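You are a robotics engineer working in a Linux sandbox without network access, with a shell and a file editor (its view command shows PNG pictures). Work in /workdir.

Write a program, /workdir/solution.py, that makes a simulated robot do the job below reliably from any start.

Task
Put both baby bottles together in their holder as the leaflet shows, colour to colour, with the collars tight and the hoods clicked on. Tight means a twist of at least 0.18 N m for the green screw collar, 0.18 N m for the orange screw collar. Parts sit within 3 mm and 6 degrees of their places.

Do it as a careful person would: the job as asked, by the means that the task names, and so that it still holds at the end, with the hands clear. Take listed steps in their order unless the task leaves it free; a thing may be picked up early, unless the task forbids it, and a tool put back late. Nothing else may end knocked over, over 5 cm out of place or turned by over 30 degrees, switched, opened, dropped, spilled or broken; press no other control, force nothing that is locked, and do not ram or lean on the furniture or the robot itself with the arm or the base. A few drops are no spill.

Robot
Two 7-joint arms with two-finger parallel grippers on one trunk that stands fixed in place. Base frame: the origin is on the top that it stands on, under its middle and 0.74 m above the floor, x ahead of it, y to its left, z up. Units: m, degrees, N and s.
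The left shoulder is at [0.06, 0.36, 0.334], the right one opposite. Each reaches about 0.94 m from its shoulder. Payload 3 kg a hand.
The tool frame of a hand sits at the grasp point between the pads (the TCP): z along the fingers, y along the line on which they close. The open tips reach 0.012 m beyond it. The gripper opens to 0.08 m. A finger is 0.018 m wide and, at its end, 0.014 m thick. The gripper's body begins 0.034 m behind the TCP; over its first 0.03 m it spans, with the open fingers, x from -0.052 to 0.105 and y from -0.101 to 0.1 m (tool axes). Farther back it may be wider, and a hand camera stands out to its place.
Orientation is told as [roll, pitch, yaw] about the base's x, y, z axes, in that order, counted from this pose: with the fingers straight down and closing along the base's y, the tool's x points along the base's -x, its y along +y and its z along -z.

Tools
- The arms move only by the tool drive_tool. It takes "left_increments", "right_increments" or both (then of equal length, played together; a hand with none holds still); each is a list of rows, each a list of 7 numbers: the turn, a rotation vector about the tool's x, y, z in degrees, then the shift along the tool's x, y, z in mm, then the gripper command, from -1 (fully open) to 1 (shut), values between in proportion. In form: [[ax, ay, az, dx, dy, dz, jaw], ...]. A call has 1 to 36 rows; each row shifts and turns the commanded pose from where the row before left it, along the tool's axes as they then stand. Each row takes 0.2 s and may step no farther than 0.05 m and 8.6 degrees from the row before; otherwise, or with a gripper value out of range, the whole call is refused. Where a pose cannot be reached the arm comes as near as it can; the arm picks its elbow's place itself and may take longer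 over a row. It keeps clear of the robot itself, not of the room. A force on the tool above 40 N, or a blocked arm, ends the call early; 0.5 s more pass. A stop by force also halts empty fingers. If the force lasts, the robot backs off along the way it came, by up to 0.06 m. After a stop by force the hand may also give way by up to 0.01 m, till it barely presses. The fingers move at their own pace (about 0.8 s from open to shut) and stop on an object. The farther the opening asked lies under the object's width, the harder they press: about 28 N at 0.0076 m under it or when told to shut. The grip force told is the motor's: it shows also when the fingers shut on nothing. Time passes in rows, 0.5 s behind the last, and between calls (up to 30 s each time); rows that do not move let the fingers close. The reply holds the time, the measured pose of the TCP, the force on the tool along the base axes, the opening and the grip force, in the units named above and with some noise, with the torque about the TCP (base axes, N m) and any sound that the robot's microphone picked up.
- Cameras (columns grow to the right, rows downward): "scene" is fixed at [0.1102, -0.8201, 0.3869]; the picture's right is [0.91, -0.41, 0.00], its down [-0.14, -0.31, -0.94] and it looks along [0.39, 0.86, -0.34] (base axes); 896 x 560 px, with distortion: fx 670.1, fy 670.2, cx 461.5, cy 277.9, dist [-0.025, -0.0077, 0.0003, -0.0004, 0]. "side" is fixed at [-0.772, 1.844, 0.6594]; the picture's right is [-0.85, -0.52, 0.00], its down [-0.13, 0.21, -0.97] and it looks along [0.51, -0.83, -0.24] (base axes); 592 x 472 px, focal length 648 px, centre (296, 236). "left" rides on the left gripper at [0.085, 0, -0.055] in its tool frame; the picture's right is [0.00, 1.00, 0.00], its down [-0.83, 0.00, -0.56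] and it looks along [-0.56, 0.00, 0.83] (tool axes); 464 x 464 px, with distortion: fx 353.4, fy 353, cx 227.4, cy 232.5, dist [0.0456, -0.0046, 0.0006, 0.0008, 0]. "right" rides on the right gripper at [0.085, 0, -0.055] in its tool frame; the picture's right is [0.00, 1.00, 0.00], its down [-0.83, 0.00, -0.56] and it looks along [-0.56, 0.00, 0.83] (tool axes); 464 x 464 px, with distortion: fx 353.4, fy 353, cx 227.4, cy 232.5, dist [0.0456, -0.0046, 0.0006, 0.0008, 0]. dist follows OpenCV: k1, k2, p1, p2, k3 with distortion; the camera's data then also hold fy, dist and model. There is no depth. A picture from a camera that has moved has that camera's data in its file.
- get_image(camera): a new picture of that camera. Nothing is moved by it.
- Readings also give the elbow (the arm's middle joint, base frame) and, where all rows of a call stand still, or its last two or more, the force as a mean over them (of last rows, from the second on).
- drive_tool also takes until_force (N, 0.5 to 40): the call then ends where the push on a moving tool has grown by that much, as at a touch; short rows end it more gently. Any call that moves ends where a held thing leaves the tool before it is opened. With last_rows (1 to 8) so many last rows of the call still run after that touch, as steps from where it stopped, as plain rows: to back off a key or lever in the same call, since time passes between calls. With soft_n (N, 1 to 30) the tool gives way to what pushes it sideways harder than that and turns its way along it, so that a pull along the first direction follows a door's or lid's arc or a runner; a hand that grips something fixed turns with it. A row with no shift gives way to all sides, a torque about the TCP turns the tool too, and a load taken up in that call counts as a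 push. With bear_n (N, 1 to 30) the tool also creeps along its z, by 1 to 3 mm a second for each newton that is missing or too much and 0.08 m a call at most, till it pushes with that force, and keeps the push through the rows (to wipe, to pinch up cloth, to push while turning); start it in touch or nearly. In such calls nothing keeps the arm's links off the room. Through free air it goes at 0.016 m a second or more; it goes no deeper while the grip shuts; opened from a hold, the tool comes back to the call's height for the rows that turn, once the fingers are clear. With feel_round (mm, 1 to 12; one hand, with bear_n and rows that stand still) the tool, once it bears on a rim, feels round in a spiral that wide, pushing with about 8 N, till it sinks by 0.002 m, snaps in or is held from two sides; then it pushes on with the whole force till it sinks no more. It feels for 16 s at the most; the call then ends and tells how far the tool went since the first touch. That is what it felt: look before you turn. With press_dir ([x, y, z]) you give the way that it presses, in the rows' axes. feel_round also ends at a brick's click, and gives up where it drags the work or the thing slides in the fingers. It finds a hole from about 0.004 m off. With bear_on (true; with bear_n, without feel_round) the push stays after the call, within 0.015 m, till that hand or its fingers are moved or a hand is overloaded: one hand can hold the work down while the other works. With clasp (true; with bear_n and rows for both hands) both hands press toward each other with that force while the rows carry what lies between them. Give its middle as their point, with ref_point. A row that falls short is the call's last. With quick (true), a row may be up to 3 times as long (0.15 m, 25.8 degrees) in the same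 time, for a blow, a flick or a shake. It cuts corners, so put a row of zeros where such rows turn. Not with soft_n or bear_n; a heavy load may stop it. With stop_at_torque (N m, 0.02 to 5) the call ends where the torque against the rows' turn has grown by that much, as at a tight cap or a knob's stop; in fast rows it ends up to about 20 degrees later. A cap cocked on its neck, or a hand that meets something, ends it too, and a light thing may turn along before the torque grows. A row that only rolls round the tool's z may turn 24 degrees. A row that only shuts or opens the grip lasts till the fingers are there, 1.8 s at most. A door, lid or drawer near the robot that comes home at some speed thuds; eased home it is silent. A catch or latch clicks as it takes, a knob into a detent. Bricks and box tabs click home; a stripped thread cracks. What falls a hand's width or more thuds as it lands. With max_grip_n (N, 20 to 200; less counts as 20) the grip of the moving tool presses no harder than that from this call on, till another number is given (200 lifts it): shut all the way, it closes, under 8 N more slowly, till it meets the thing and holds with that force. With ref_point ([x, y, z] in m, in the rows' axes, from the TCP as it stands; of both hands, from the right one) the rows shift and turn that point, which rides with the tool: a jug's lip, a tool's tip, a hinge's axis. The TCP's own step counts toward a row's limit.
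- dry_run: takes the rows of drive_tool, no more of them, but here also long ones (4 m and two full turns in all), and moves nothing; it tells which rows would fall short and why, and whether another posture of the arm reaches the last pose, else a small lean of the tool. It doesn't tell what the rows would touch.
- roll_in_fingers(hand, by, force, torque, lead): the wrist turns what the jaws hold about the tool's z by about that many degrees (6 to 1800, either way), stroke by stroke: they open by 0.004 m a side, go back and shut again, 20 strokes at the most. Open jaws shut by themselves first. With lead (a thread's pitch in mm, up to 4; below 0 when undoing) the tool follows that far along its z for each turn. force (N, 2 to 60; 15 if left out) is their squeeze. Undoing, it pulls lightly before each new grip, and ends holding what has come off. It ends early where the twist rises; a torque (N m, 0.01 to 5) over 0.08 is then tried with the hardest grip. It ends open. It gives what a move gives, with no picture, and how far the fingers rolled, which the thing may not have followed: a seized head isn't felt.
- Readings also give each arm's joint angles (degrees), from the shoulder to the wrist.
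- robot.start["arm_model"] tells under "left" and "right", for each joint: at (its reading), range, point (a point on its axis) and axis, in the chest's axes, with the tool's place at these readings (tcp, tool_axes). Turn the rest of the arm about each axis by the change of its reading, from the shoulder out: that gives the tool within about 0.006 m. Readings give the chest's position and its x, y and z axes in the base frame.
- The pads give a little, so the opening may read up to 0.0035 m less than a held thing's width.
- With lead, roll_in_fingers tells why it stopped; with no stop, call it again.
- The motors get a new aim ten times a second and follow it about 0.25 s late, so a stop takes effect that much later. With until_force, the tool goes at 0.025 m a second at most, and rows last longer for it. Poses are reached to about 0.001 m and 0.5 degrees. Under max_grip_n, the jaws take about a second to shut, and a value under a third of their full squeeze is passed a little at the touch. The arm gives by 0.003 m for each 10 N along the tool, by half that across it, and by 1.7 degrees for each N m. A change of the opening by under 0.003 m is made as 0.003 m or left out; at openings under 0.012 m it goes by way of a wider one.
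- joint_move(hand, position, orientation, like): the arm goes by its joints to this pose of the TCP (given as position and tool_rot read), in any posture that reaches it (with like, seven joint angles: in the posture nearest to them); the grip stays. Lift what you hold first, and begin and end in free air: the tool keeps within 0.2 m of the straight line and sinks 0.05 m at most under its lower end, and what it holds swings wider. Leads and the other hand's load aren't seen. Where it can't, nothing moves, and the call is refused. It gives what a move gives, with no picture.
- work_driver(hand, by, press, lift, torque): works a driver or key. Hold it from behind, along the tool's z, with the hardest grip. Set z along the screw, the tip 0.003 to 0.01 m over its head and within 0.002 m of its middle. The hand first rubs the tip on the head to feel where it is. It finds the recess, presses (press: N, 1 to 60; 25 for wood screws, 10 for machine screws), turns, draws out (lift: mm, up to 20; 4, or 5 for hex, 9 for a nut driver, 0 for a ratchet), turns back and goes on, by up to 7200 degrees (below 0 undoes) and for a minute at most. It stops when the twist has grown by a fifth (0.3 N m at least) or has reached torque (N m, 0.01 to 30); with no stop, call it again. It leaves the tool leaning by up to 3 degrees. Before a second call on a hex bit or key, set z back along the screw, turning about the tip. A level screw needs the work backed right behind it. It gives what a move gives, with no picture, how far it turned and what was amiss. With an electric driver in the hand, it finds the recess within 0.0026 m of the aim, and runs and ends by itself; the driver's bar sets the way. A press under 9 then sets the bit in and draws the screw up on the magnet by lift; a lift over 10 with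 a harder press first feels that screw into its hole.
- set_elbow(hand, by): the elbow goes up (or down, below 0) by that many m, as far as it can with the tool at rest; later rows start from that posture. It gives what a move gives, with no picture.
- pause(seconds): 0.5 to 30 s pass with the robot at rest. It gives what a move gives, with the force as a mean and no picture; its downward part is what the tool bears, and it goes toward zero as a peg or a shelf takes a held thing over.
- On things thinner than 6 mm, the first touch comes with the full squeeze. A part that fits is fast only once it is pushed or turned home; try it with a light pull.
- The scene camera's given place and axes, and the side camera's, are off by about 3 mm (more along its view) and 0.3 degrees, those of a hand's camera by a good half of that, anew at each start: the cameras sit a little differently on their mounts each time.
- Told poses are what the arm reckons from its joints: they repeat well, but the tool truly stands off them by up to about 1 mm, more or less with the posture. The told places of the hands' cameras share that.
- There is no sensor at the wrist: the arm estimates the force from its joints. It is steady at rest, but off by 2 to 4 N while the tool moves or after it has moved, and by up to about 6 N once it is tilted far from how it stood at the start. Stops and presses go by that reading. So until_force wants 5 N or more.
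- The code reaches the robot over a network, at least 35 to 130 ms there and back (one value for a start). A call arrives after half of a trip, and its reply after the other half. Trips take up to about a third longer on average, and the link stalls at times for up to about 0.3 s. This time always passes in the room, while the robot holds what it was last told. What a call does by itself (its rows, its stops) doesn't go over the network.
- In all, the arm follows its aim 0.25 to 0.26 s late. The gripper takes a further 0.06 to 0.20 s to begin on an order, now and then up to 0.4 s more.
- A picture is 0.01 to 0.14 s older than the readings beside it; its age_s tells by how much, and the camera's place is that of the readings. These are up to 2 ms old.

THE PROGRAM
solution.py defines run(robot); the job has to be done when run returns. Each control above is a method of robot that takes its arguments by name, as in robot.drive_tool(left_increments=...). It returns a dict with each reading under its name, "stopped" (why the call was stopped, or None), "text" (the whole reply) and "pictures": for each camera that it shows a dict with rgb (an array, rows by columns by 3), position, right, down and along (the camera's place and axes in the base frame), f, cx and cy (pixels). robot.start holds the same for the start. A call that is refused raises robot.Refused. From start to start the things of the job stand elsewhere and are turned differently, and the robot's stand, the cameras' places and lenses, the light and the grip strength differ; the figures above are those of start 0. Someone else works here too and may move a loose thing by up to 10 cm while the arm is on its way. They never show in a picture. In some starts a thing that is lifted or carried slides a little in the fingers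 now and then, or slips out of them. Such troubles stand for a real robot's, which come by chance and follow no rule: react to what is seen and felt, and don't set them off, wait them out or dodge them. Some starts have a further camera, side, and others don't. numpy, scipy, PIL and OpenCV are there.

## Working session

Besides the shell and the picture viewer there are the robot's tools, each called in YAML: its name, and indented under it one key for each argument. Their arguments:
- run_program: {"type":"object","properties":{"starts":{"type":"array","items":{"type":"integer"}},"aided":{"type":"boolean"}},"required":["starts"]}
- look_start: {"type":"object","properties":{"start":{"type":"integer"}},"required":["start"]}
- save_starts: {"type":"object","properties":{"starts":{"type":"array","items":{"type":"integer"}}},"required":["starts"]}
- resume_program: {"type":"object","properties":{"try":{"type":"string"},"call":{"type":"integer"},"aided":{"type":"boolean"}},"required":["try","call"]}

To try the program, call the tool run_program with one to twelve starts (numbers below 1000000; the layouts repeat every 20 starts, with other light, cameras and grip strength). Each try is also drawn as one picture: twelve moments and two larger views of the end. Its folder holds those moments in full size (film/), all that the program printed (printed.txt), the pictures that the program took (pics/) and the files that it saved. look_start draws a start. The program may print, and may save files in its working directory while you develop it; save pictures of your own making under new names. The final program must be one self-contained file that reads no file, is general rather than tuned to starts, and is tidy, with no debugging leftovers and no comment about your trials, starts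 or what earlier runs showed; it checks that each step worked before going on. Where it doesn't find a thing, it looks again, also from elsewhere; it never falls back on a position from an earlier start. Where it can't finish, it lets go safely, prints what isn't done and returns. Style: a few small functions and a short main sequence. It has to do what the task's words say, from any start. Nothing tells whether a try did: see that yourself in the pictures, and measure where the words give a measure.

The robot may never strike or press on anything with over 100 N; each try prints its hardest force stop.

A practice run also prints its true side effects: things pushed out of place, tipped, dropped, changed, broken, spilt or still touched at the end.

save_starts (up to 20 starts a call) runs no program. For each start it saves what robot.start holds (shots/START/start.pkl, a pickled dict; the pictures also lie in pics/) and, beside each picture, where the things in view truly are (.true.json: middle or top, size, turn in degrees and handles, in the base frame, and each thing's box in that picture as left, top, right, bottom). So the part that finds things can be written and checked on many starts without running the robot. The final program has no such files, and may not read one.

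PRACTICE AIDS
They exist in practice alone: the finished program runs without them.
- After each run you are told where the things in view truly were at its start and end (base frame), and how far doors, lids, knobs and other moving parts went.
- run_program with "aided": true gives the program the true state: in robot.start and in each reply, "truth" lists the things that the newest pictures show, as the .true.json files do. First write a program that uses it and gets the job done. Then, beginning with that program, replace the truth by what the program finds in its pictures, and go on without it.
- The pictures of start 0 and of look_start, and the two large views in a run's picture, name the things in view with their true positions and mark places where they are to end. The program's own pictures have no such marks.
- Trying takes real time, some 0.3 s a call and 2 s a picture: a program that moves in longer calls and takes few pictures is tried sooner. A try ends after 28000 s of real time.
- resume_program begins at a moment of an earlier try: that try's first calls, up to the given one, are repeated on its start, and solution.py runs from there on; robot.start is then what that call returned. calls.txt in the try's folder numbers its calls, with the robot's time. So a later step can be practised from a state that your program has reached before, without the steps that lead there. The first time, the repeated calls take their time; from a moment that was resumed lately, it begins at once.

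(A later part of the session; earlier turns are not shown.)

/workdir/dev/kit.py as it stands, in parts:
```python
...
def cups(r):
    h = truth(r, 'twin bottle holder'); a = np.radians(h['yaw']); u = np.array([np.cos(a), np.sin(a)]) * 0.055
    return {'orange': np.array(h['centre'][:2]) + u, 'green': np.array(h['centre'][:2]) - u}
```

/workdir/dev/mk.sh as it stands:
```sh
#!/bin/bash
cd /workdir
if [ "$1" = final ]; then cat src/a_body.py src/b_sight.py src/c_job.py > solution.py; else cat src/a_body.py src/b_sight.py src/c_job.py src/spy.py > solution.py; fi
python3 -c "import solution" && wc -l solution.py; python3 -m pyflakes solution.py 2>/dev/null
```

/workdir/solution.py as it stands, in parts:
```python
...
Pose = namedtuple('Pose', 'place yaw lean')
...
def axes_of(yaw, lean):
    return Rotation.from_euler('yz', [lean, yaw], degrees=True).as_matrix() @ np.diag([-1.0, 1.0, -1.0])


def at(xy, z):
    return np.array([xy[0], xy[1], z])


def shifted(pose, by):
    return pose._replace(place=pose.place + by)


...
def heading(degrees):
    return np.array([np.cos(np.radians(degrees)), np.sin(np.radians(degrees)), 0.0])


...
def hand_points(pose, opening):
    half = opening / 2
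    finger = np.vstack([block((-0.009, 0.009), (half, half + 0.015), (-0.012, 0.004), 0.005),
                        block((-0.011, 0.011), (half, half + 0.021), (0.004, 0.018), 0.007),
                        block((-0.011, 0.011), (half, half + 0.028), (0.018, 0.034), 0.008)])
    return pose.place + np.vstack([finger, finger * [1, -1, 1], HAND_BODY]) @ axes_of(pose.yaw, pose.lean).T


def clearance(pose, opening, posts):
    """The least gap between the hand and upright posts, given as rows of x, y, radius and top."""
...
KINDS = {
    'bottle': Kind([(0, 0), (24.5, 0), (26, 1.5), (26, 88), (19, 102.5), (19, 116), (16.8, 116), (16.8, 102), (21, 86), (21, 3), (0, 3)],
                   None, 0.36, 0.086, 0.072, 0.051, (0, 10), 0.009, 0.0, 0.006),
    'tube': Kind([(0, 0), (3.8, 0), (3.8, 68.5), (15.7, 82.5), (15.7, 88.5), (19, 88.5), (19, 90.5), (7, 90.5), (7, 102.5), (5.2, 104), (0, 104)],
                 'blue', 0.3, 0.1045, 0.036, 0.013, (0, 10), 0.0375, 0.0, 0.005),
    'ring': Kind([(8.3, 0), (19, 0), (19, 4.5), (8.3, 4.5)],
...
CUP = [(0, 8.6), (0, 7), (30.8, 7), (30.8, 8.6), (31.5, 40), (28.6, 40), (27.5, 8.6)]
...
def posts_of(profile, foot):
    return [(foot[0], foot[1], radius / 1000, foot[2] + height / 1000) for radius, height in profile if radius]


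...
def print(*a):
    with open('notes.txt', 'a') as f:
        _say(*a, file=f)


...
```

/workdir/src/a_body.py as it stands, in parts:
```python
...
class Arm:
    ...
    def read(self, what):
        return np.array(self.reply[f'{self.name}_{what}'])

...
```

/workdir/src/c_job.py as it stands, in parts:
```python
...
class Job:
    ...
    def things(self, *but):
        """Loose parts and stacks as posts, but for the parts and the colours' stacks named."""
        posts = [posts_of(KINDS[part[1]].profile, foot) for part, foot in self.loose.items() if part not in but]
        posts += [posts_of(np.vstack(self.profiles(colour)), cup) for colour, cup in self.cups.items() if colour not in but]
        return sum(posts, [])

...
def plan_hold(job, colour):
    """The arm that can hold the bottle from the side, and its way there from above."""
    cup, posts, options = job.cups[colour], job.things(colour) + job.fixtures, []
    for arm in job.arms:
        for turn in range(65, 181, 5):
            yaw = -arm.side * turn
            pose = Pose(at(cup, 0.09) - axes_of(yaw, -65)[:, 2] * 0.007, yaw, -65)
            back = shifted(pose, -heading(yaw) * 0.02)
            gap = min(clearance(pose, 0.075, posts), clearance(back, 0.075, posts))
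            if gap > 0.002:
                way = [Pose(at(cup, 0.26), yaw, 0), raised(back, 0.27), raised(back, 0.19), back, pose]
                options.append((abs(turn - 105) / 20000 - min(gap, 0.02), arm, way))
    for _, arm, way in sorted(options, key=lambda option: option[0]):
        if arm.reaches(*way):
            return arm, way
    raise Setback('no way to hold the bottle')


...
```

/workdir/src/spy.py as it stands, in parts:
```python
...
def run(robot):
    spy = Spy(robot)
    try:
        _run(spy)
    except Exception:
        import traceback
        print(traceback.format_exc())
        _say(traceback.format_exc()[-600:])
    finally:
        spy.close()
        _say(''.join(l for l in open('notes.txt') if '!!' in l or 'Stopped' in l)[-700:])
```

```bash
cd /workdir; cat runs/024_start13/notes.txt | cut -c1-220 | head -70
```

```text
35 t64 survey [(array([-0.4, -0.8,  3.5]), array([1.03, 1.01, 0.96])), (array([ 0.1, -0.2,  2. ]), array([1.07, 1.01, 0.93]))] leaflet 0.538 0.532 worst 3.3
44 t75 fetched ('green', 'bottle') w 0.0507 hang [-0.6  0.  85.9] yaw 28 lean 0
48 t81  load ('green', 'bottle') slid [ 0.2 -0.1  0.4] tilt 0.0 score 0.51 err [ 1.4 -1.4  0.3]
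48 t81  stack green score 0.66 err [ 0.2 -0.2]
55 t90 seated ('green', 'bottle') dz -0.2 tilt 0.2 off 0.2 score 0.48 tint 0.82 err [ 1.7 -1.1 -0.2] true tilt 0
65 t104 fetched ('orange', 'bottle') w 0.0507 hang [-0.8 -0.  85.5] yaw -34 lean 0
69 t110  load ('orange', 'bottle') slid [-0.1 -0.5  1.3] tilt 0.0 score 0.59 err [ 1.9 -0.3  0.6]
69 t110  stack orange score 0.67 err [ 1.7 -1.3]
78 t122 seated ('orange', 'bottle') dz -0.5 tilt 0.3 off 0.4 score 0.52 tint 0.98 err [ 2.  -0.6 -0.5] true tilt 0
88 t134 fetched ('green', 'tube') w 0.013 hang [  0.2  -0.  104.4] yaw -16 lean 0
91 t139  load ('green', 'tube') slid [ 0.5 -0.3  0.1] tilt 0.5 score 0.59 err [ 1.4 -0.7 -0. ]
91 t139  stack green score 0.42 err [ 1.5 -1.1]
104 t155 seated ('green', 'tube') dz 0.5 tilt 1.2 off 0.8 score 0.55 tint 0.97 err [ 0.3 -1.6  1. ] true tilt 0
114 t168 fetched ('orange', 'tube') w 0.012 hang [  0.5   0.  104.8] yaw 0 lean 0
117 t172  load ('orange', 'tube') slid [ 0.1  0.3 -1.9] tilt 1.0 score 0.52 err [ 1.2 -0.4 -1.8]
117 t172  stack orange score 0.40 err [ 1.9 -0.6]
127 t185 seated ('orange', 'tube') dz -0.4 tilt 1.1 off 1.4 score 0.59 tint 0.89 err [ 2.8 -1.2  0.1] true tilt 0
137 t199 fetched ('green', 'ring') w 0.0371 hang [-0.6 -0.   9. ] yaw -58 lean 0
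140 t204  load ('green', 'ring') slid [0.2 0.2 0.4] tilt 0.6 score 0.54 err [1.  0.1 0.7]
140 t204  stack green score 0.60 err [ 0.9 -0.2]
149 t213 seated ('green', 'ring') dz 0.7 tilt 0.4 off 1.8 score 0.74 tint 1.00 err [0.9 1.  1.3] true tilt 0
159 t228 fetched ('orange', 'ring') w 0.037 hang [-0.9 -0.   8.5] yaw 53 lean 0
162 t232  load ('orange', 'ring') slid [ 0.3 -0.3 -0.1] tilt 0.5 score 0.49 err [ 0.1 -1.   0.4]
162 t232  stack orange score 0.65 err [ 1.4 -0.9]
171 t241 seated ('orange', 'ring') dz 0.0 tilt 0.3 off 0.6 score 0.73 tint 0.97 err [ 0.4 -0.3  0.6] true tilt 0
181 t256 fetched ('green', 'teat') w 0.0187 hang [-9.6 -0.  16.9] yaw -56 lean 30
184 t260  load ('green', 'teat') slid [ 0.  0. -0.] tilt 3.1 score 0.20 err [ 0.6 -1.   0.2]
184 t260  stack green score 0.80 err [ 1.5 -0.3]
193 t269 seated ('green', 'teat') dz -0.5 tilt 1.2 off 0.2 score 0.42 tint 0.98 err [ 0.9 -1.   0.5] true tilt 0
203 t283 fetched ('orange', 'teat') w 0.0187 hang [-10.7   0.   16.8] yaw 49 lean 30
206 t288  load ('orange', 'teat') slid [-0. -0. -0.] tilt 0.0 score 0.22 err [-0.5 -0.4  0.1]
206 t288  stack orange score 0.76 err [ 0.7 -0.3]
215 t297 seated ('orange', 'teat') dz -2.0 tilt 1.2 off 0.5 score 0.42 tint 1.00 err [ 0.9 -0.3 -1. ] true tilt 0
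225 t311 fetched ('green', 'collar') w 0.051 hang [-11.1  -0.   18.4] yaw -50 lean 30
229 t317  load ('green', 'collar') slid [ 0.3  0.1 -0.1] tilt 0.1 score 0.56 err [ 1.  -1.1  0.3]
229 t317  stack green score 0.37 err [ 1.2 -1.1]
238 t329 seated ('green', 'collar') dz 0.3 tilt 0.1 off 0.3 score 0.60 tint 0.93 err [ 1.6 -0.9  0.3] true tilt 0
248 t343 fetched ('orange', 'collar') w 0.0506 hang [-11.6   0.   18. ] yaw 39 lean 30
252 t349  load ('orange', 'collar') slid [ 0.5 -0.2 -0.8] tilt 0.6 score 0.61 err [ 1.2 -0.9 -0.6]
252 t349  stack orange score 0.40 err [ 1.1 -0.7]
261 t361 seated ('orange', 'collar') dz -0.6 tilt 0.7 off 0.2 score 0.55 tint 0.98 err [ 1.3 -0.6 -0.6] true tilt 0
263 t364 !! Setback in plan_hold ('tighten', ('green', 'collar')) no way to hold the bottle
265 t366 !! Setback in plan_hold ('tighten', ('green', 'collar')) no way to hold the bottle
267 t368 !! Setback in plan_hold ('tighten', ('green', 'collar')) no way to hold the bottle
269 t370 !! Setback in plan_hold ('tighten', ('green', 'collar')) no way to hold the bottle
271 t372 !! Setback in plan_hold ('tighten', ('green', 'collar')) no way to hold the bottle
273 t374 !! Setback in plan_hold ('tighten', ('green', 'collar')) no way to hold the bottle
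275 t376 !! Setback in plan_hold ('tighten', ('green', 'collar')) no way to hold the bottle
277 t378 !! Setback in plan_hold ('tighten', ('green', 'collar')) no way to hold the bottle
279 t380 !! Setback in plan_hold ('tighten', ('green', 'collar')) no way to hold the bottle
281 t382 !! Setback in plan_hold ('tighten', ('green', 'collar')) no way to hold the bottle
Stopped: no way to hold the bottle. Not done: tighten green collar; tighten orange collar; put on green hood; put on orange hood; click green hood; click orange hood
END green [('bottle', 3, 0.0, 0), ('tube', 2, 0.0, 0), ('ring', 2, 0.3, 0), ('teat', 2, 0.0, 0), ('collar', 3, 7.5, 0), ('hood', 353, -122.8, 0)]
END orange [('bottle', 1, 0.0, 0), ('tube', 2, 0.0, 0), ('ring', 2, 0.3, 0), ('teat', 1, 0.0, 0), ('collar', 1, 7.5, 0), ('hood', 409, -122.8, 0)]
```

```bash
cd /workdir; ls src_v0; grep -n "def plan_hold" -A32 src/c_job0.py; grep -n "def tighten" -A60 src/c_job0.py; cat src/aided0.py; cat src/t_hold.py
```

```text
a_body.py
aided0.py
b_sight.py
c_job0.py
spy.py
t_hold.py
133:def plan_hold(job, colour):
134-    xy, posts, options = job.cups[colour], job.posts(but_stack=colour), []
135-    for arm in job.arms.values():
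136-        for turn in range(65, 181, 5):
137-            yaw = -arm.side * turn
138-            pose = Pose(at(xy, 0.09) - axes_of(yaw, -65)[:, 2] * 0.007, yaw, -65)
139-            back = shifted(pose, -heading(yaw) * 0.02)
140-            gap = min(clearance(pose, 0.075, posts), clearance(back, 0.075, posts))
141-            if gap > 0.002:
142-                options.append((abs(turn - 105) / 20000 - min(gap, 0.02), arm, [Pose(at(xy, 0.28), yaw, 0), raised(back, 0.27), back, pose]))
143-    for _, arm, way in sorted(options, key=lambda option: option[0]):
144-        if arm.reaches(*way):
145-            return arm, way
146-    raise Trouble('no hold')
147-
148-
149-def screw(job, colour):
150-    for arm in job.arms.values():
151-        park(arm)
152-    holder, way = plan_hold(job, colour)
153-    turner = job.other(holder)
154-    holder.jaw = 1 - 0.075 / 0.04
155-    holder.move(*way[:2])
156-    holder.move(shifted(way[2], UP * 0.1))
157-    ok = holder.move(way[2], step=0.01, until_force=12) and holder.move(way[3], step=0.005, until_force=12)
158-    note('hold', holder.name, way[3].yaw, ok, holder.grip(0), holder.read('joint angles'))
159-    middle = way[3].yaw + 180 * holder.side
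160-    turner.jaw = 1 - 0.06 / 0.04
161-    turner.move(*turner.over(Pose(at(job.cups[colour], 0.21), middle + 30, 0), 0.26))
162-    xy = see_stack(job, turner, colour, 'screw')
163-    start = Pose(at(xy, 0.141), middle + 30, 0)
164-    turner.settle(raised(start, 0.185))
165-    ok = turner.move(start, step=0.005, until_force=12)


def snap(job, arm, *label):
    job.robot.label = label
    job.robot.get_image(camera=arm.name)


def see_part(job, arm, part, tag):
    snap(job, arm, tag, part)
    return true_foot(part)


def see_held(job, arm, part, tag):
    snap(job, arm, tag, part)
    return true_foot(part) - arm.place


def see_stack(job, arm, colour, tag=None):
    if tag:
        snap(job, arm, tag, (colour, job.fitted[colour][-1]))
    if not job.fitted[colour]:
        return true_cup(colour)
    return true_foot((colour, 'bottle'))[:2]


def survey(job):
    for arm in job.arms.values():
        arm.move(raised(arm.pose, max(arm.place[2], 0.31)))
        arm.move(*arm.over(view_pose(np.array([0.37, arm.side * 0.35, 0]), 0.42, 0, 30), 0.31))
        snap(job, arm, 'tray')
    for arm in job.arms.values():
        park(job.other(arm))
        arm.move(view_pose(np.array([0.36, 0.02, 0]), 0.42, 0, 30))
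        snap(job, arm, 'middle')
        h = at(job.robot.known['holder']['centre'], 0.038)
        for turn in (-90, 0, 90):
            arm.move(Pose(at(h, 0.2), arm.natural_yaw(h) + turn, 0))
            snap(job, arm, 'calib')
        park(arm)
    k = job.robot.known
    for c in COLOURS:
        job.cups[c] = true_cup(c)
        for name in KINDS:
            job.loose[c, name] = true_foot((c, name))
        job.fixtures += [(*job.loose[c, 'tube'][:2], 0.009, 0.044), (*job.loose[c, 'ring'][:2], 0.007, 0.0175)]
    lx, ly = k['leaflet']['centre'][:2]
    job.fixtures += [(lx - 0.1 + 0.72 * z + 0.02, ly + dy, 0.02, z + 0.02) for dy in np.arange(-0.2, 0.21, 0.02) for z in np.arange(0, 0.26, 0.02)]
LAY=[(0.347, 0.075, 92.0, 0.575, 0.05), (0.31, 0.009, 95.0, 0.625, 0.0), (0.231, 0.037, -54.0, 0.577, -0.005), (0.364, -0.034, -60.0, 0.624, 0.02), (0.283, -0.02, 142.0, 0.629, 0.02), (0.23, -0.009, -176.0, 0.576, -0.054), (0.352, 0.12, -167.0, 0.625, 0.05), (0.258, 0.013, -26.0, 0.58, -0.052), (0.33, 0.073, 44.0, 0.626, 0.077), (0.309, 0.058, -18.0, 0.627, -0.086), (0.301, 0.069, 177.0, 0.62, 0.084), (0.359, -0.004, 52.0, 0.625, -0.006), (0.329, 0.037, 103.0, 0.619, -0.029), (0.34, -0.023, -28.0, 0.629, -0.042), (0.372, 0.017, -83.0, 0.577, 0.006), (0.391, 0.038, 71.0, 0.61, -0.002), (0.304, 0.007, -35.0, 0.633, 0.028), (0.367, 0.018, 136.0, 0.625, 0.0), (0.322, 0.077, 22.0, 0.585, 0.037), (0.378, 0.052, 74.0, 0.623, 0.008)]
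def run(robot):
    L, R = Arm(robot, 'left'), Arm(robot, 'right')
    for a in (L, R):
        a.move(*a.over(Pose(np.array([0.35, a.side * 0.48, 0.32]), 0, 0), 0.36))
    for i, (x, y, yaw, lx, ly) in enumerate(LAY):
        leaf = [(lx - 0.1 + 0.72 * z + 0.02, ly + dy, 0.02, z + 0.02) for dy in np.arange(-0.2, 0.21, 0.02) for z in np.arange(0, 0.26, 0.02)]
        for s in (1, -1):
            b = np.array([x, y, 0]) + s * 0.055 * heading(yaw); o = np.array([x, y, 0]) - s * 0.055 * heading(yaw)
            posts = leaf + [(*o[:2], 0.026, 0.15), (*o[:2], 0.014, 0.171), (0, 0, 0.06, 1.0)]
            cands = []
            for a in (L, R):
                for phi in np.arange(65, 181, 5) * -a.side:
                    g = Pose(at(b, 0.09) - axes_of(phi, -65)[:, 2] * 0.007, phi, -65)
                    pre = shifted(g, -heading(phi) * 0.02)
                    c = min(clearance(g, 0.075, posts), clearance(pre, 0.075, posts))
                    if c > 0.0: cands.append((-min(c, 0.02) + abs(abs(phi) - 115) * 5e-5, c, a, g, pre))
            cands.sort(key=lambda t: t[0]); res = None
            for n, (_, c, a, g, pre) in enumerate(cands):
                if a.reaches(Pose(at(b, 0.28), g.yaw, 0), raised(pre, 0.27), pre, g):
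                    res = (n, a.name, int(g.yaw), round(c, 3)); break
            print(i, np.round(b[:2], 3), len(cands), res)
```

```bash
cd /workdir; tail -30 runs/024_start13/calls.txt | cut -c1-250; cat dev/ik.py | head -80
```

```text
254 352.0 s drive_tool
255 354.1 s drive_tool
256 355.1 s drive_tool
257 356.7 s drive_tool
258 358.1 s drive_tool
259 359.7 s drive_tool
260 360.6 s drive_tool
261 360.7 s get_image
262 363.8 s drive_tool
263 364.8 s dry_run
264 365.7 s drive_tool
265 366.8 s dry_run
266 367.8 s drive_tool
267 368.9 s dry_run
268 369.8 s drive_tool
269 370.9 s dry_run
270 371.9 s drive_tool
271 373.0 s dry_run
272 373.9 s drive_tool
273 375.0 s dry_run
274 376.0 s drive_tool
275 376.9 s dry_run
276 377.9 s drive_tool
277 379.0 s dry_run
278 379.9 s drive_tool
279 381.0 s dry_run
280 381.9 s drive_tool
281 383.1 s dry_run
282 384.0 s drive_tool
283 384.1 s get_image
import pickle,numpy as np,sys
sys.path.insert(0,'/workdir/src')
from a_body import *
S=pickle.load(open('/workdir/shots/0/start.pkl','rb'))
def fk(m,q,chest=np.array(S['chest position'])):
    R=np.eye(3);t=np.zeros(3);pts=[]
    for p,a,d in zip(m['point'],m['axis'],np.radians(np.array(q)-m['at'])):
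        p=np.array(p);pts.append(R@p+t+chest)
        r=Rotation.from_rotvec(np.array(a)*d).as_matrix()
        t=t+R@(p-r@p);R=R@r
    return R@m['tcp']+t+chest,R@np.array(m['tool_axes']).T,np.array(pts)
def ik(m,pose,q0):
    lo,hi=np.array(m['range']).T; A=axes_of(pose.yaw,pose.lean)
    def f(q):
        p,R,_=fk(m,q)
        mar=np.minimum(q-lo,hi-q)
        return np.r_[(p-pose.place)*1000,Rotation.from_matrix(R@A.T).as_rotvec()*200,0.05*np.maximum(0,25-mar)]
    r=least_squares(f,np.clip(q0,lo+1,hi-1),bounds=(lo,hi),max_nfev=60)
    return r.x,np.abs(r.fun[:6]).max(),np.minimum(r.x-lo,hi-r.x).min()
if __name__=='__main__':
    m=S['arm_model']['right']; rng=np.random.default_rng(0)
    print(fk(m,[47,-5,-23,162,102,56,-156])[:2])
    for xy in [(0.175,0.0),(0.2,0.08),(0.25,0.0),(0.3,0.08),(0.33,-0.08)]:
        for phi in (40,60,80):
            Z=axes_of(phi,-65)[:,2]; g=Pose(at(xy,0.09)-Z*0.007,phi,-65)
            best=None
            for k in range(5):
                q,e,mar=ik(m,g,np.array([47,-5,-23,162,102,56,-156])+rng.normal(0,25*(k>0),7))
                if e<0.5 and (best is None or mar>best[1]): best=(q,mar)
            print(xy,phi,None if best is None else (np.round(best[0]),round(best[1]),np.round(fk(m,best[0])[2][[3,4]],2).tolist()))
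```

View /workdir/runs/024_start14/film.png

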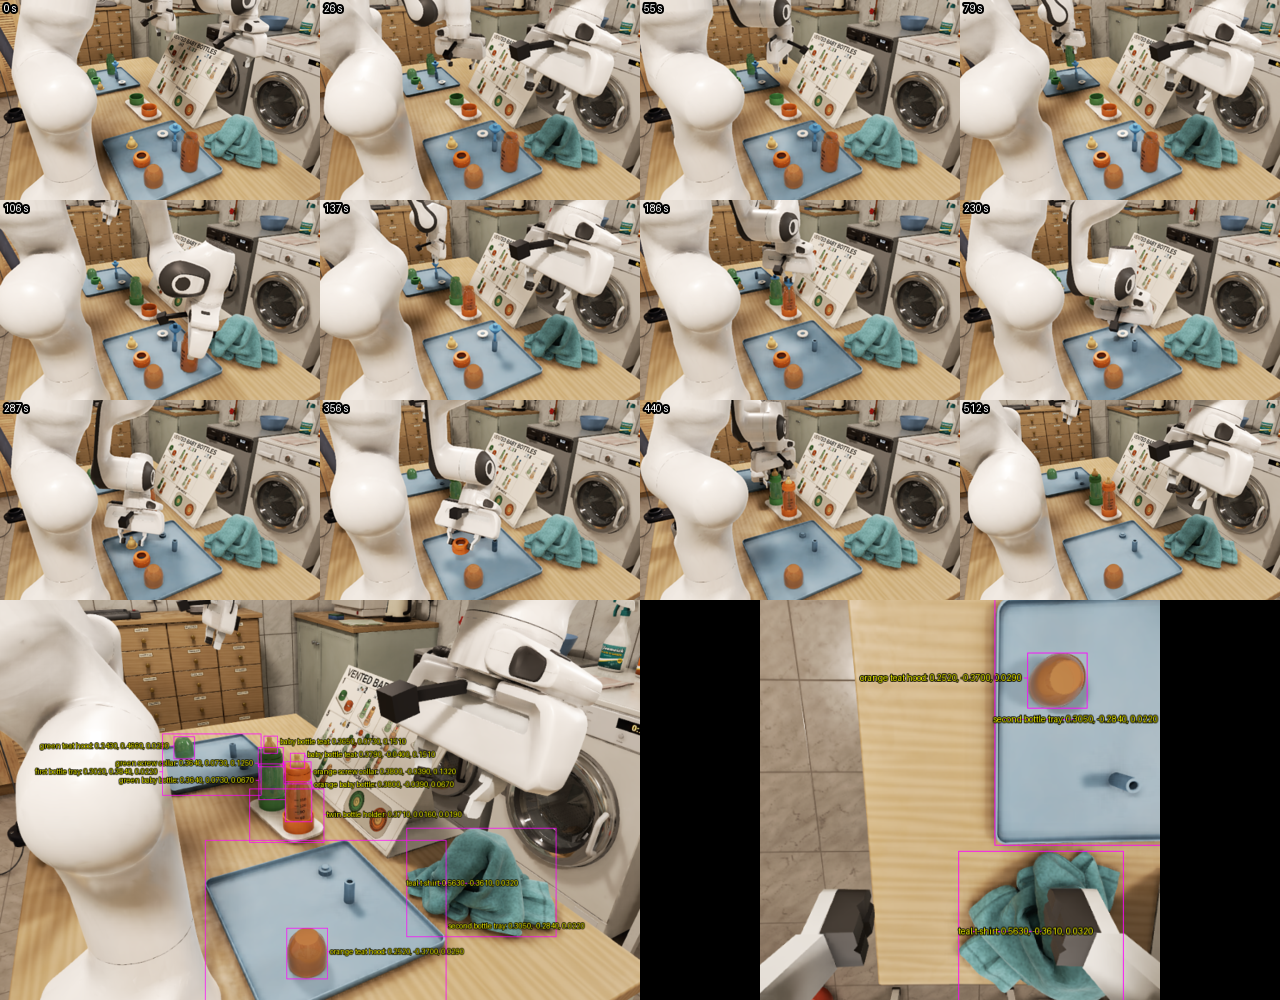

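```bash
cd /workdir; cat > dev/hold1.py <<'E'
import sys; sys.path.insert(0,'/workdir')
from solution import *
import builtins; print=builtins.print
LAY=[(0.347, 0.075, 92.0, 0.575, 0.05), (0.31, 0.009, 95.0, 0.625, 0.0), (0.231, 0.037, -54.0, 0.577, -0.005), (0.364, -0.034, -60.0, 0.624, 0.02), (0.283, -0.02, 142.0, 0.629, 0.02), (0.23, -0.009, -176.0, 0.576, -0.054), (0.352, 0.12, -167.0, 0.625, 0.05), (0.258, 0.013, -26.0, 0.58, -0.052), (0.33, 0.073, 44.0, 0.626, 0.077), (0.309, 0.058, -18.0, 0.627, -0.086), (0.301, 0.069, 177.0, 0.62, 0.084), (0.359, -0.004, 52.0, 0.625, -0.006), (0.329, 0.037, 103.0, 0.619, -0.029), (0.34, -0.023, -28.0, 0.629, -0.042), (0.372, 0.017, -83.0, 0.577, 0.006), (0.391, 0.038, 71.0, 0.61, -0.002), (0.304, 0.007, -35.0, 0.633, 0.028), (0.367, 0.018, 136.0, 0.625, 0.0), (0.322, 0.077, 22.0, 0.585, 0.037), (0.378, 0.052, 74.0, 0.623, 0.008)]
prof=np.vstack([np.array(CUP)]+[np.add(KINDS[n].profile,(0,KINDS[n].seat*1000)) for n in ('bottle','tube','ring','teat','collar')])
if __name__=='__main__':
  for i,s in ((13,-1),(14,1)):
    x,y,yaw,lx,ly=LAY[i]
    b=np.array([x,y,0])+s*0.055*heading(yaw); o=np.array([x,y,0])-s*0.055*heading(yaw)
    foot=lx-0.097+0.006
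    leaf=[(foot + 0.015 + 0.72 * z, y, 0.02, z + 0.02) for y in np.arange(-0.24, 0.25, 0.02) for z in np.arange(0, 0.26, 0.02)]
    oth=posts_of(prof,o)
    print(i,b,o)
    for side in (1,-1):
        for turn in range(55,181,10):
            yw=-side*turn
            g=Pose(at(b,0.09)-axes_of(yw,-65)[:,2]*0.007,yw,-65); bk=shifted(g,-heading(yw)*0.02)
            print(side,turn,[round(min(clearance(g,0.075,p),clearance(bk,0.075,p)),4) for p in (leaf,oth,[(0,0,0.06,1)])], round(hand_points(g,0.075)[:,2].min(),3))
E
python3 dev/hold1.py
```

```text
13 [0.29143788 0.00282094 0.        ] [ 0.38856212 -0.04882094  0.        ]
1 55 [0.1743, 0.0582, 0.0837] 0.015
1 65 [0.1613, 0.052, 0.1033] 0.015
1 75 [0.1504, 0.0461, 0.1202] 0.015
1 85 [0.1424, 0.0391, 0.1287] 0.015
1 95 [0.129, 0.0338, 0.1364] 0.015
1 105 [0.1105, 0.0273, 0.1481] 0.015
1 115 [0.0887, 0.0089, 0.1628] 0.015
1 125 [0.0658, -0.0081, 0.1795] 0.015
1 135 [0.0429, -0.0201, 0.1907] 0.015
1 145 [0.0283, -0.0217, 0.1978] 0.015
1 155 [0.0146, -0.0232, 0.2059] 0.015
1 165 [0.0096, -0.0216, 0.2146] 0.015
1 175 [0.0069, -0.0227, 0.2226] 0.015
-1 55 [0.1742, 0.0163, 0.082] 0.015
-1 65 [0.1612, -0.0021, 0.1009] 0.015
-1 75 [0.1506, -0.0165, 0.1188] 0.015
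-1 85 [0.1425, -0.0244, 0.1281] 0.015
-1 95 [0.1291, -0.0237, 0.1353] 0.015
-1 105 [0.1107, -0.0246, 0.1466] 0.015
-1 115 [0.0888, -0.0234, 0.161] 0.015
-1 125 [0.0662, -0.021, 0.1776] 0.015
-1 135 [0.0436, -0.024, 0.19] 0.015
-1 145 [0.0277, -0.0254, 0.1969] 0.015
-1 155 [0.0146, -0.0247, 0.2049] 0.015
-1 165 [0.0098, -0.0236, 0.2136] 0.015
-1 175 [0.0058, -0.0208, 0.2219] 0.015
14 [ 0.37870281 -0.03759004  0.        ] [0.36529719 0.07159004 0.        ]
1 55 [0.0578, -0.0208, 0.1387] 0.015
1 65 [0.0483, -0.0247, 0.1754] 0.015
1 75 [0.044, -0.0247, 0.1942] 0.015
1 85 [0.0336, -0.0248, 0.212] 0.015
1 95 [0.0283, -0.0243, 0.2196] 0.015
1 105 [0.023, -0.0203, 0.228] 0.015
1 115 [0.0073, -0.0229, 0.2398] 0.015
1 125 [-0.0148, -0.0204, 0.2545] 0.015
1 135 [-0.0175, -0.022, 0.2711] 0.015
1 145 [-0.0169, -0.0211, 0.2818] 0.015
1 155 [-0.0197, -0.0219, 0.289] 0.015
1 165 [-0.0193, -0.0081, 0.2972] 0.015
1 175 [-0.0196, 0.0071, 0.3061] 0.015
-1 55 [0.0578, 0.0485, 0.1776] 0.015
-1 65 [0.0483, 0.0555, 0.1971] 0.015
-1 75 [0.0435, 0.0622, 0.2135] 0.015
-1 85 [0.034, 0.0688, 0.2205] 0.015
-1 95 [0.0283, 0.0755, 0.2294] 0.015
-1 105 [0.0223, 0.0715, 0.2417] 0.015
-1 115 [0.0104, 0.0648, 0.2566] 0.015
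-1 125 [-0.0127, 0.0573, 0.2734] 0.015
-1 135 [-0.0194, 0.052, 0.2827] 0.015
-1 145 [-0.0188, 0.0453, 0.2901] 0.015
-1 155 [-0.0191, 0.0385, 0.2984] 0.015
-1 165 [-0.0196, 0.0334, 0.3073] 0.015
-1 175 [-0.0196, 0.0255, 0.3137] 0.015
```

```bash
cd /workdir; python3 - <<'E'
import re
p='src/c_job.py'; s=open(p).read()
s=s.replace("cup, posts, options = job.cups[colour], job.things(colour) + job.fixtures, []","cup, options = job.cups[colour], []\n    posts = [post for post in job.things(colour) + job.fixtures if post[3] > 0.02]")
open(p,'w').write(s)
p='src/spy.py'; s=open(p).read()
s=s.replace("if '!!' in l or 'Stopped' in l)[-700:])","if '!!' in l or 'Stopped' in l)[-400:])")
open(p,'w').write(s)
E
dev/mk.sh
```

```text
1135 solution.py
```

run_program:
  starts: [13,14,15,16,17,18,19]
  aided: true

```text
start 13: the program ran to its end; ended at 672 s after 446 calls; force stops 0; side effects: none; picture: runs/025_start13/film.png
truly, at the start (base frame, m): twin bottle holder middle [0.34, -0.023, 0.019], turned -28.0 degrees; green baby bottle middle [0.426, 0.345, 0.062], turned -95.0 degrees; blue vent tube middle [0.418, 0.26, 0.056], turned -95.0 degrees; white vent ring middle [0.411, 0.176, 0.015], turned -95.0 degrees; baby bottle teat middle [0.296, 0.186, 0.023], turned -95.0 degrees; orange baby bottle middle [0.418, -0.445, 0.062], turned -88.0 degrees; blue vent tube middle [0.416, -0.36, 0.056], turned -88.0 degrees; white vent ring middle [0.413, -0.275, 0.015], turned -88.0 degrees; baby bottle teat middle [0.298, -0.279, 0.023], turned -88.0 degrees; green screw collar middle [0.304, 0.27, 0.017], turned -95.0 degrees; green teat hood middle [0.311, 0.355, 0.029], turned -95.0 degrees; orange screw collar middle [0.301, -0.364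, 0.017], turned -88.0 degrees; orange teat hood middle [0.303, -0.449, 0.029], turned -88.0 degrees; baby bottle leaflet middle [0.629, -0.042, 0.133], turned -91.0 degrees; second bottle tray middle [0.356, -0.362, 0.022], turned -88.0 degrees; teal t-shirt middle [0.613, -0.46, 0.032], its own corners (two of the hem, then the upper outer ends) [[0.534, -0.465, 0.001], [0.606, -0.457, 0.001], [0.662, -0.559, 0.001], [0.558, -0.384, 0.001]], the middle of its top edge [0.697, -0.483, 0.005], 21% lying open
truly, at the end (base frame, m): twin bottle holder middle [0.34, -0.023, 0.019], turned -28.0 degrees; green baby bottle middle [0.29, 0.003, 0.067], turned 178.0 degrees; blue vent tube middle [0.291, 0.003, 0.089], turned -139.0 degrees; white vent ring middle [0.291, 0.003, 0.13], turned -101.0 degrees; baby bottle teat middle [0.291, 0.003, 0.151], turned -104.0 degrees; orange baby bottle middle [0.39, -0.049, 0.067], turned -35.0 degrees; blue vent tube middle [0.39, -0.049, 0.089], turned -48.0 degrees; white vent ring middle [0.391, -0.05, 0.13], turned -102.0 degrees; baby bottle teat middle [0.39, -0.049, 0.151], turned -97.0 degrees; green screw collar middle [0.29, 0.003, 0.125], turned 60.0 degrees; green teat hood middle [0.29, 0.003, 0.152], turned 159.0 degrees; orange screw collar middle [0.39, -0.049, 0.125], turned 76.0 degrees; orange teat hood middle [0.39, -0.049, 0.152], turned 16.0 degrees; second bottle tray middle [0.356, -0.362, 0.022], turned -88.0 degrees; teal t-shirt middle [0.613, -0.46, 0.032], its own corners (two of the hem, then the upper outer ends) [[0.534, -0.465, 0.001], [0.606, -0.457, 0.001], [0.662, -0.559, 0.001], [0.558, -0.384, 0.001]], the middle of its top edge [0.697, -0.483, 0.005], 21% lying open; first bottle tray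 middle [0.359, 0.266, 0.022], turned -95.0 degrees

start 14: the program ran to its end; ended at 689 s after 456 calls; force stops 0; side effects: none; picture: runs/025_start14/film.png
truly, at the start (base frame, m): twin bottle holder middle [0.372, 0.017, 0.019], turned -83.0 degrees; green baby bottle middle [0.357, 0.472, 0.062], turned -87.0 degrees; blue vent tube middle [0.362, 0.387, 0.056], turned -87.0 degrees; white vent ring middle [0.367, 0.302, 0.015], turned -87.0 degrees; baby bottle teat middle [0.252, 0.296, 0.023], turned -87.0 degrees; orange baby bottle middle [0.367, -0.367, 0.062], turned -89.0 degrees; blue vent tube middle [0.365, -0.282, 0.056], turned -89.0 degrees; white vent ring middle [0.363, -0.197, 0.015], turned -89.0 degrees; baby bottle teat middle [0.248, -0.2, 0.023], turned -89.0 degrees; green screw collar middle [0.247, 0.381, 0.017], turned -87.0 degrees; green teat hood middle [0.243, 0.466, 0.029], turned -87.0 degrees; orange screw collar middle [0.25, -0.285, 0.017], turned -89.0 degrees; orange teat hood middle [0.252, -0.37, 0.029], turned -89.0 degrees; baby bottle leaflet middle [0.577, 0.006, 0.133], turned -89.0 degrees; teal t-shirt middle [0.563, -0.361, 0.032], its own corners (two of the hem, then the upper outer ends) [[0.484, -0.365, 0.001], [0.556, -0.357, 0.001], [0.612, -0.459, 0.001], [0.508, -0.284, 0.001]], the middle of its top edge [0.647, -0.383, 0.005], 21% lying open; first bottle tray middle [0.302, 0.384, 0.022], turned -87.0 degrees
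truly, at the end (base frame, m): twin bottle holder middle [0.372, 0.016, 0.019], turned -83.0 degrees; green baby bottle middle [0.366, 0.072, 0.067], turned -171.0 degrees; blue vent tube middle [0.365, 0.073, 0.089], turned -135.0 degrees; white vent ring middle [0.366, 0.072, 0.13], turned -82.0 degrees; baby bottle teat middle [0.366, 0.073, 0.151], turned -137.0 degrees; orange baby bottle middle [0.378, -0.039, 0.067], turned -12.0 degrees; blue vent tube middle [0.378, -0.039, 0.089], turned -59.0 degrees; white vent ring middle [0.378, -0.039, 0.13], turned -89.0 degrees; baby bottle teat middle [0.378, -0.039, 0.151], turned -56.0 degrees; green screw collar middle [0.366, 0.072, 0.125], turned 106.0 degrees; green teat hood middle [0.366, 0.072, 0.152], turned 170.0 degrees; orange screw collar middle [0.378, -0.039, 0.125], turned 21.0 degrees; orange teat hood middle [0.378, -0.039, 0.152], turned -150.0 degrees; first bottle tray middle [0.302, 0.384, 0.022], turned -87.0 degrees; teal t-shirt middle [0.563, -0.361, 0.032], its own corners (two of the hem, then the upper outer ends) [[0.484, -0.365, 0.001], [0.556, -0.357, 0.001], [0.612, -0.459, 0.001], [0.508, -0.284, 0.001]], the middle of its top edge [0.647, -0.383, 0.005], 21% lying open; second bottle tray middle [0.305, -0.284, 0.022], turned -89.0 degrees
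197 t275 !! Setback in fetch ('fetch', ('orange', 'teat')) the part was not where it had been

start 15: the program ran to its end; ended at 739 s after 458 calls; force stops 0; side effects: none; picture: runs/025_start15/film.png
truly, at the start (base frame, m): twin bottle holder middle [0.391, 0.038, 0.019], turned 71.0 degrees; green baby bottle middle [0.475, 0.466, 0.062], turned -89.0 degrees; blue vent tube middle [0.476, 0.381, 0.056], turned -89.0 degrees; white vent ring middle [0.477, 0.296, 0.015], turned -89.0 degrees; baby bottle teat middle [0.362, 0.294, 0.023], turned -89.0 degrees; orange baby bottle middle [0.404, -0.411, 0.062], turned -93.0 degrees; blue vent tube middle [0.409, -0.326, 0.056], turned -93.0 degrees; white vent ring middle [0.413, -0.241, 0.015], turned -93.0 degrees; baby bottle teat middle [0.299, -0.235, 0.023], turned -93.0 degrees; green screw collar middle [0.361, 0.379, 0.017], turned -89.0 degrees; green teat hood middle [0.36, 0.464, 0.029], turned -89.0 degrees; orange screw collar middle [0.294, -0.32, 0.017], turned -93.0 degrees; orange teat hood middle [0.289, -0.405, 0.029], turned -93.0 degrees; teal t-shirt middle [0.613, -0.41, 0.032], its own corners (two of the hem, then the upper outer ends) [[0.534, -0.415, 0.001], [0.606, -0.407, 0.001], [0.662, -0.509, 0.001], [0.558, -0.334, 0.001]], the middle of its top edge [0.697, -0.433, 0.005], 21% lying open; baby bottle leaflet middle [0.61, -0.002, 0.133], turned -90.0 degrees; second bottle tray middle [0.349, -0.323, 0.022], turned -93.0 degrees
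truly, at the end (base frame, m): twin bottle holder middle [0.391, 0.039, 0.019], turned 71.0 degrees; green baby bottle middle [0.374, -0.014, 0.067], turned -176.0 degrees; blue vent tube middle [0.374, -0.014, 0.089], turned -157.0 degrees; white vent ring middle [0.373, -0.014, 0.13], turned -101.0 degrees; baby bottle teat middle [0.373, -0.014, 0.151], turned -96.0 degrees; orange baby bottle middle [0.409, 0.092, 0.067], turned -4.0 degrees; blue vent tube middle [0.408, 0.092, 0.089], turned -49.0 degrees; white vent ring middle [0.408, 0.092, 0.13], turned -93.0 degrees; baby bottle teat middle [0.409, 0.092, 0.151], turned -87.0 degrees; green screw collar middle [0.374, -0.014, 0.125], turned 25.0 degrees; green teat hood middle [0.374, -0.014, 0.152], turned -142.0 degrees; orange screw collar middle [0.409, 0.092, 0.125], turned 64.0 degrees; orange teat hood middle [0.409, 0.092, 0.152], turned 20.0 degrees; first bottle tray middle [0.416, 0.38, 0.022], turned -89.0 degrees; second bottle tray middle [0.349, -0.323, 0.022], turned -93.0 degrees; teal t-shirt middle [0.613, -0.41, 0.032], its own corners (two of the hem, then the upper outer ends) [[0.534, -0.415, 0.001], [0.606, -0.407, 0.001], [0.662, -0.509, 0.001], [0.558, -0.334, 0.001]], the middle of its top edge [0.697, -0.433, 0.005], 21% lying open
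391 t634 !! Setback in fetch ('fetch', ('green', 'hood')) the part was not where it had been

start 16: the program ran to its end; ended at 716 s after 465 calls; force stops 0; side effects: none; picture: runs/025_start16/film.png
truly, at the start (base frame, m): twin bottle holder middle [0.304, 0.007, 0.019], turned -35.0 degrees; green baby bottle middle [0.408, 0.402, 0.062], turned -85.0 degrees; blue vent tube middle [0.415, 0.317, 0.056], turned -85.0 degrees; white vent ring middle [0.422, 0.232, 0.015], turned -85.0 degrees; baby bottle teat middle [0.307, 0.223, 0.023], turned -85.0 degrees; orange baby bottle middle [0.425, -0.396, 0.062], turned -90.0 degrees; blue vent tube middle [0.425, -0.311, 0.056], turned -90.0 degrees; white vent ring middle [0.426, -0.226, 0.015], turned -90.0 degrees; baby bottle teat middle [0.311, -0.225, 0.023], turned -90.0 degrees; green screw collar middle [0.301, 0.308, 0.017], turned -85.0 degrees; green teat hood middle [0.294, 0.392, 0.029], turned -85.0 degrees; orange screw collar middle [0.31, -0.31, 0.017], turned -90.0 degrees; orange teat hood middle [0.31, -0.395, 0.029], turned -90.0 degrees; teal t-shirt middle [0.613, -0.41, 0.032], its own corners (two of the hem, then the upper outer ends) [[0.534, -0.415, 0.001], [0.606, -0.407, 0.001], [0.662, -0.509, 0.001], [0.558, -0.334, 0.001]], the middle of its top edge [0.697, -0.433, 0.005], 21% lying open; baby bottle leaflet middle [0.633, 0.028, 0.133], turned -90.0 degrees; second bottle tray middle [0.365, -0.31, 0.022], turned -90.0 degrees
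truly, at the end (base frame, m): twin bottle holder middle [0.304, 0.007, 0.019], turned -35.0 degrees; green baby bottle middle [0.258, 0.038, 0.067], turned 175.0 degrees; blue vent tube middle [0.259, 0.038, 0.089], turned -140.0 degrees; white vent ring middle [0.259, 0.038, 0.13], turned -107.0 degrees; baby bottle teat middle [0.259, 0.038, 0.151], turned -103.0 degrees; orange baby bottle middle [0.351, -0.025, 0.067], turned -39.0 degrees; blue vent tube middle [0.352, -0.025, 0.089], turned -52.0 degrees; white vent ring middle [0.351, -0.025, 0.13], turned -96.0 degrees; baby bottle teat middle [0.351, -0.025, 0.151], turned -88.0 degrees; green screw collar middle [0.258, 0.038, 0.125], turned 25.0 degrees; green teat hood middle [0.258, 0.038, 0.152], turned -101.0 degrees; orange screw collar middle [0.351, -0.025, 0.125], turned 65.0 degrees; orange teat hood middle [0.351, -0.025, 0.152], turned 6.0 degrees; first bottle tray middle [0.355, 0.312, 0.022], turned -85.0 degrees; second bottle tray middle [0.365, -0.31, 0.022], turned -90.0 degrees; teal t-shirt middle [0.613, -0.41, 0.032], its own corners (two of the hem, then the upper outer ends) [[0.534, -0.415, 0.001], [0.606, -0.407, 0.001], [0.662, -0.509, 0.001], [0.558, -0.334, 0.001]], the middle of its top edge [0.697, -0.433, 0.005], 21% lying open

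start 17: the program ran to its end; ended at 674 s after 443 calls; force stops 0; side effects: none; picture: runs/025_start17/film.png
truly, at the start (base frame, m): twin bottle holder middle [0.367, 0.018, 0.019], turned 136.0 degrees; green baby bottle middle [0.413, 0.416, 0.062], turned -89.0 degrees; blue vent tube middle [0.415, 0.331, 0.056], turned -89.0 degrees; white vent ring middle [0.417, 0.246, 0.015], turned -89.0 degrees; baby bottle teat middle [0.302, 0.243, 0.023], turned -89.0 degrees; orange baby bottle middle [0.426, -0.428, 0.062], turned -88.0 degrees; blue vent tube middle [0.423, -0.343, 0.056], turned -88.0 degrees; white vent ring middle [0.42, -0.258, 0.015], turned -88.0 degrees; baby bottle teat middle [0.305, -0.262, 0.023], turned -88.0 degrees; green screw collar middle [0.3, 0.328, 0.017], turned -89.0 degrees; green teat hood middle [0.298, 0.413, 0.029], turned -89.0 degrees; orange screw collar middle [0.308, -0.347, 0.017], turned -88.0 degrees; orange teat hood middle [0.311, -0.432, 0.029], turned -88.0 degrees; teal t-shirt middle [0.613, -0.41, 0.032], its own corners (two of the hem, then the upper outer ends) [[0.534, -0.415, 0.001], [0.606, -0.407, 0.001], [0.662, -0.509, 0.001], [0.558, -0.334, 0.001]], the middle of its top edge [0.697, -0.433, 0.005], 21% lying open; baby bottle leaflet middle [0.625, 0.0, 0.133], turned -90.0 degrees; second bottle tray middle [0.363, -0.345, 0.022], turned -88.0 degrees
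truly, at the end (base frame, m): twin bottle holder middle [0.365, 0.018, 0.019], turned 137.0 degrees; green baby bottle middle [0.405, -0.021, 0.067], turned -175.0 degrees; blue vent tube middle [0.406, -0.021, 0.089], turned -132.0 degrees; white vent ring middle [0.406, -0.02, 0.13], turned -90.0 degrees; baby bottle teat middle [0.406, -0.02, 0.151], turned -93.0 degrees; orange baby bottle middle [0.324, 0.056, 0.067], turned 20.0 degrees; blue vent tube middle [0.323, 0.056, 0.089], turned -34.0 degrees; white vent ring middle [0.324, 0.056, 0.13], turned -87.0 degrees; baby bottle teat middle [0.323, 0.056, 0.151], turned -87.0 degrees; green screw collar middle [0.405, -0.021, 0.125], turned 67.0 degrees; green teat hood middle [0.405, -0.021, 0.152], turned 160.0 degrees; orange screw collar middle [0.324, 0.056, 0.125], turned 94.0 degrees; orange teat hood middle [0.324, 0.056, 0.152], turned 35.0 degrees; second bottle tray middle [0.363, -0.345, 0.022], turned -88.0 degrees; first bottle tray middle [0.355, 0.33, 0.022], turned -89.0 degrees; teal t-shirt middle [0.613, -0.41, 0.032], its own corners (two of the hem, then the upper outer ends) [[0.534, -0.415, 0.001], [0.606, -0.407, 0.001], [0.662, -0.509, 0.001], [0.558, -0.334, 0.001]], the middle of its top edge [0.697, -0.433, 0.005], 21% lying open

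start 18: the program ran to its end; ended at 713 s after 446 calls; force stops 0; side effects: none; picture: runs/025_start18/film.png
truly, at the start (base frame, m): twin bottle holder middle [0.322, 0.077, 0.019], turned 22.0 degrees; green baby bottle middle [0.361, 0.475, 0.062], turned -87.0 degrees; blue vent tube middle [0.366, 0.39, 0.056], turned -87.0 degrees; white vent ring middle [0.371, 0.305, 0.015], turned -87.0 degrees; baby bottle teat middle [0.256, 0.298, 0.023], turned -87.0 degrees; orange baby bottle middle [0.355, -0.342, 0.062], turned -91.0 degrees; blue vent tube middle [0.357, -0.257, 0.056], turned -91.0 degrees; white vent ring middle [0.359, -0.172, 0.015], turned -91.0 degrees; baby bottle teat middle [0.244, -0.17, 0.023], turned -91.0 degrees; green screw collar middle [0.251, 0.383, 0.017], turned -87.0 degrees; green teat hood middle [0.246, 0.468, 0.029], turned -87.0 degrees; orange screw collar middle [0.242, -0.255, 0.017], turned -91.0 degrees; orange teat hood middle [0.24, -0.34, 0.029], turned -91.0 degrees; baby bottle leaflet middle [0.585, 0.037, 0.133], turned -90.0 degrees; teal t-shirt middle [0.563, -0.361, 0.032], its own corners (two of the hem, then the upper outer ends) [[0.484, -0.365, 0.001], [0.556, -0.357, 0.001], [0.612, -0.459, 0.001], [0.508, -0.284, 0.001]], the middle of its top edge [0.647, -0.383, 0.005], 21% lying open; first bottle tray middle [0.306, 0.386, 0.022], turned -87.0 degrees
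truly, at the end (base frame, m): twin bottle holder middle [0.323, 0.078, 0.019], turned 21.0 degrees; green baby bottle middle [0.272, 0.058, 0.067], turned 178.0 degrees; blue vent tube middle [0.273, 0.058, 0.089], turned -149.0 degrees; white vent ring middle [0.273, 0.058, 0.13], turned -94.0 degrees; baby bottle teat middle [0.273, 0.058, 0.151], turned -94.0 degrees; orange baby bottle middle [0.376, 0.099, 0.067], turned -71.0 degrees; blue vent tube middle [0.376, 0.099, 0.089], turned -57.0 degrees; white vent ring middle [0.376, 0.1, 0.13], turned -93.0 degrees; baby bottle teat middle [0.376, 0.099, 0.151], turned -99.0 degrees; green screw collar middle [0.272, 0.058, 0.125], turned 30.0 degrees; green teat hood middle [0.272, 0.058, 0.152], turned 138.0 degrees; orange screw collar middle [0.376, 0.099, 0.125], turned 71.0 degrees; orange teat hood middle [0.376, 0.099, 0.152], turned -92.0 degrees; first bottle tray middle [0.306, 0.386, 0.022], turned -87.0 degrees; teal t-shirt middle [0.563, -0.361, 0.032], its own corners (two of the hem, then the upper outer ends) [[0.484, -0.365, 0.001], [0.556, -0.357, 0.001], [0.612, -0.459, 0.001], [0.508, -0.284, 0.001]], the middle of its top edge [0.647, -0.383, 0.005], 21% lying open; second bottle tray middle [0.297, -0.256, 0.022], turned -91.0 degrees

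start 19: the program ran to its end; ended at 746 s after 495 calls; force stops 1, the hardest at 49 N; side effects: baby hood green is still touched; picture: runs/025_start19/film.png
truly, at the start (base frame, m): twin bottle holder middle [0.378, 0.052, 0.019], turned 74.0 degrees; green baby bottle middle [0.418, 0.458, 0.062], turned -92.0 degrees; blue vent tube middle [0.415, 0.373, 0.056], turned -92.0 degrees; white vent ring middle [0.413, 0.288, 0.015], turned -92.0 degrees; baby bottle teat middle [0.298, 0.292, 0.023], turned -92.0 degrees; orange baby bottle middle [0.415, -0.347, 0.062], turned -90.0 degrees; blue vent tube middle [0.415, -0.262, 0.056], turned -90.0 degrees; white vent ring middle [0.415, -0.177, 0.015], turned -90.0 degrees; baby bottle teat middle [0.3, -0.177, 0.023], turned -90.0 degrees; green screw collar middle [0.3, 0.377, 0.017], turned -92.0 degrees; green teat hood middle [0.303, 0.462, 0.029], turned -92.0 degrees; orange screw collar middle [0.3, -0.262, 0.017], turned -90.0 degrees; orange teat hood middle [0.3, -0.347, 0.029], turned -90.0 degrees; teal t-shirt middle [0.613, -0.36, 0.032], its own corners (two of the hem, then the upper outer ends) [[0.534, -0.365, 0.001], [0.606, -0.357, 0.001], [0.662, -0.459, 0.001], [0.558, -0.284, 0.001]], the middle of its top edge [0.697, -0.383, 0.005], 21% lying open; first bottle tray middle [0.355, 0.375, 0.022], turned -92.0 degrees; baby bottle leaflet middle [0.623, 0.008, 0.133], turned -92.0 degrees
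truly, at the end (base frame, m): twin bottle holder middle [0.377, 0.049, 0.019], turned 74.0 degrees; green baby bottle middle [0.302, 0.453, 0.064], turned -63.0 degrees; blue vent tube middle [0.301, 0.455, 0.085], turned -33.0 degrees; white vent ring middle [0.303, 0.459, 0.126], turned 21.0 degrees; baby bottle teat middle [0.303, 0.46, 0.147], turned 22.0 degrees; orange baby bottle middle [0.393, 0.103, 0.067], turned -72.0 degrees; blue vent tube middle [0.393, 0.103, 0.089], turned -55.0 degrees; white vent ring middle [0.393, 0.103, 0.13], turned -86.0 degrees; baby bottle teat middle [0.393, 0.103, 0.151], turned -92.0 degrees; green screw collar middle [0.303, 0.458, 0.121], turned 166.0 degrees; green teat hood middle [0.304, 0.46, 0.148], turned -86.0 degrees; orange screw collar middle [0.393, 0.103, 0.125], turned 60.0 degrees; orange teat hood middle [0.3, -0.347, 0.029], turned -90.0 degrees; first bottle tray middle [0.355, 0.375, 0.022], turned -92.0 degrees; second bottle tray middle [0.355, -0.262, 0.022], turned -90.0 degrees; teal t-shirt middle [0.613, -0.36, 0.032], its own corners (two of the hem, then the upper outer ends) [[0.534, -0.365, 0.001], [0.606, -0.357, 0.001], [0.662, -0.459, 0.001], [0.558, -0.284, 0.001]], the middle of its top edge [0.697, -0.383, 0.005], 21% lying open
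5 t692 !! Setback in lower ('lower', ('green', 'hood')) the part does not go down to its seat
474 t703 !! Setback in lower ('lower', ('green', 'hood')) the part does not go down to its seat
493 t737 !! Trouble in find_stacks ('find_stacks', None) the holder is not to be seen
Stopped: the holder is not to be seen. Not done: put on green hood; put on orange hood; click green hood; click orange hood
```

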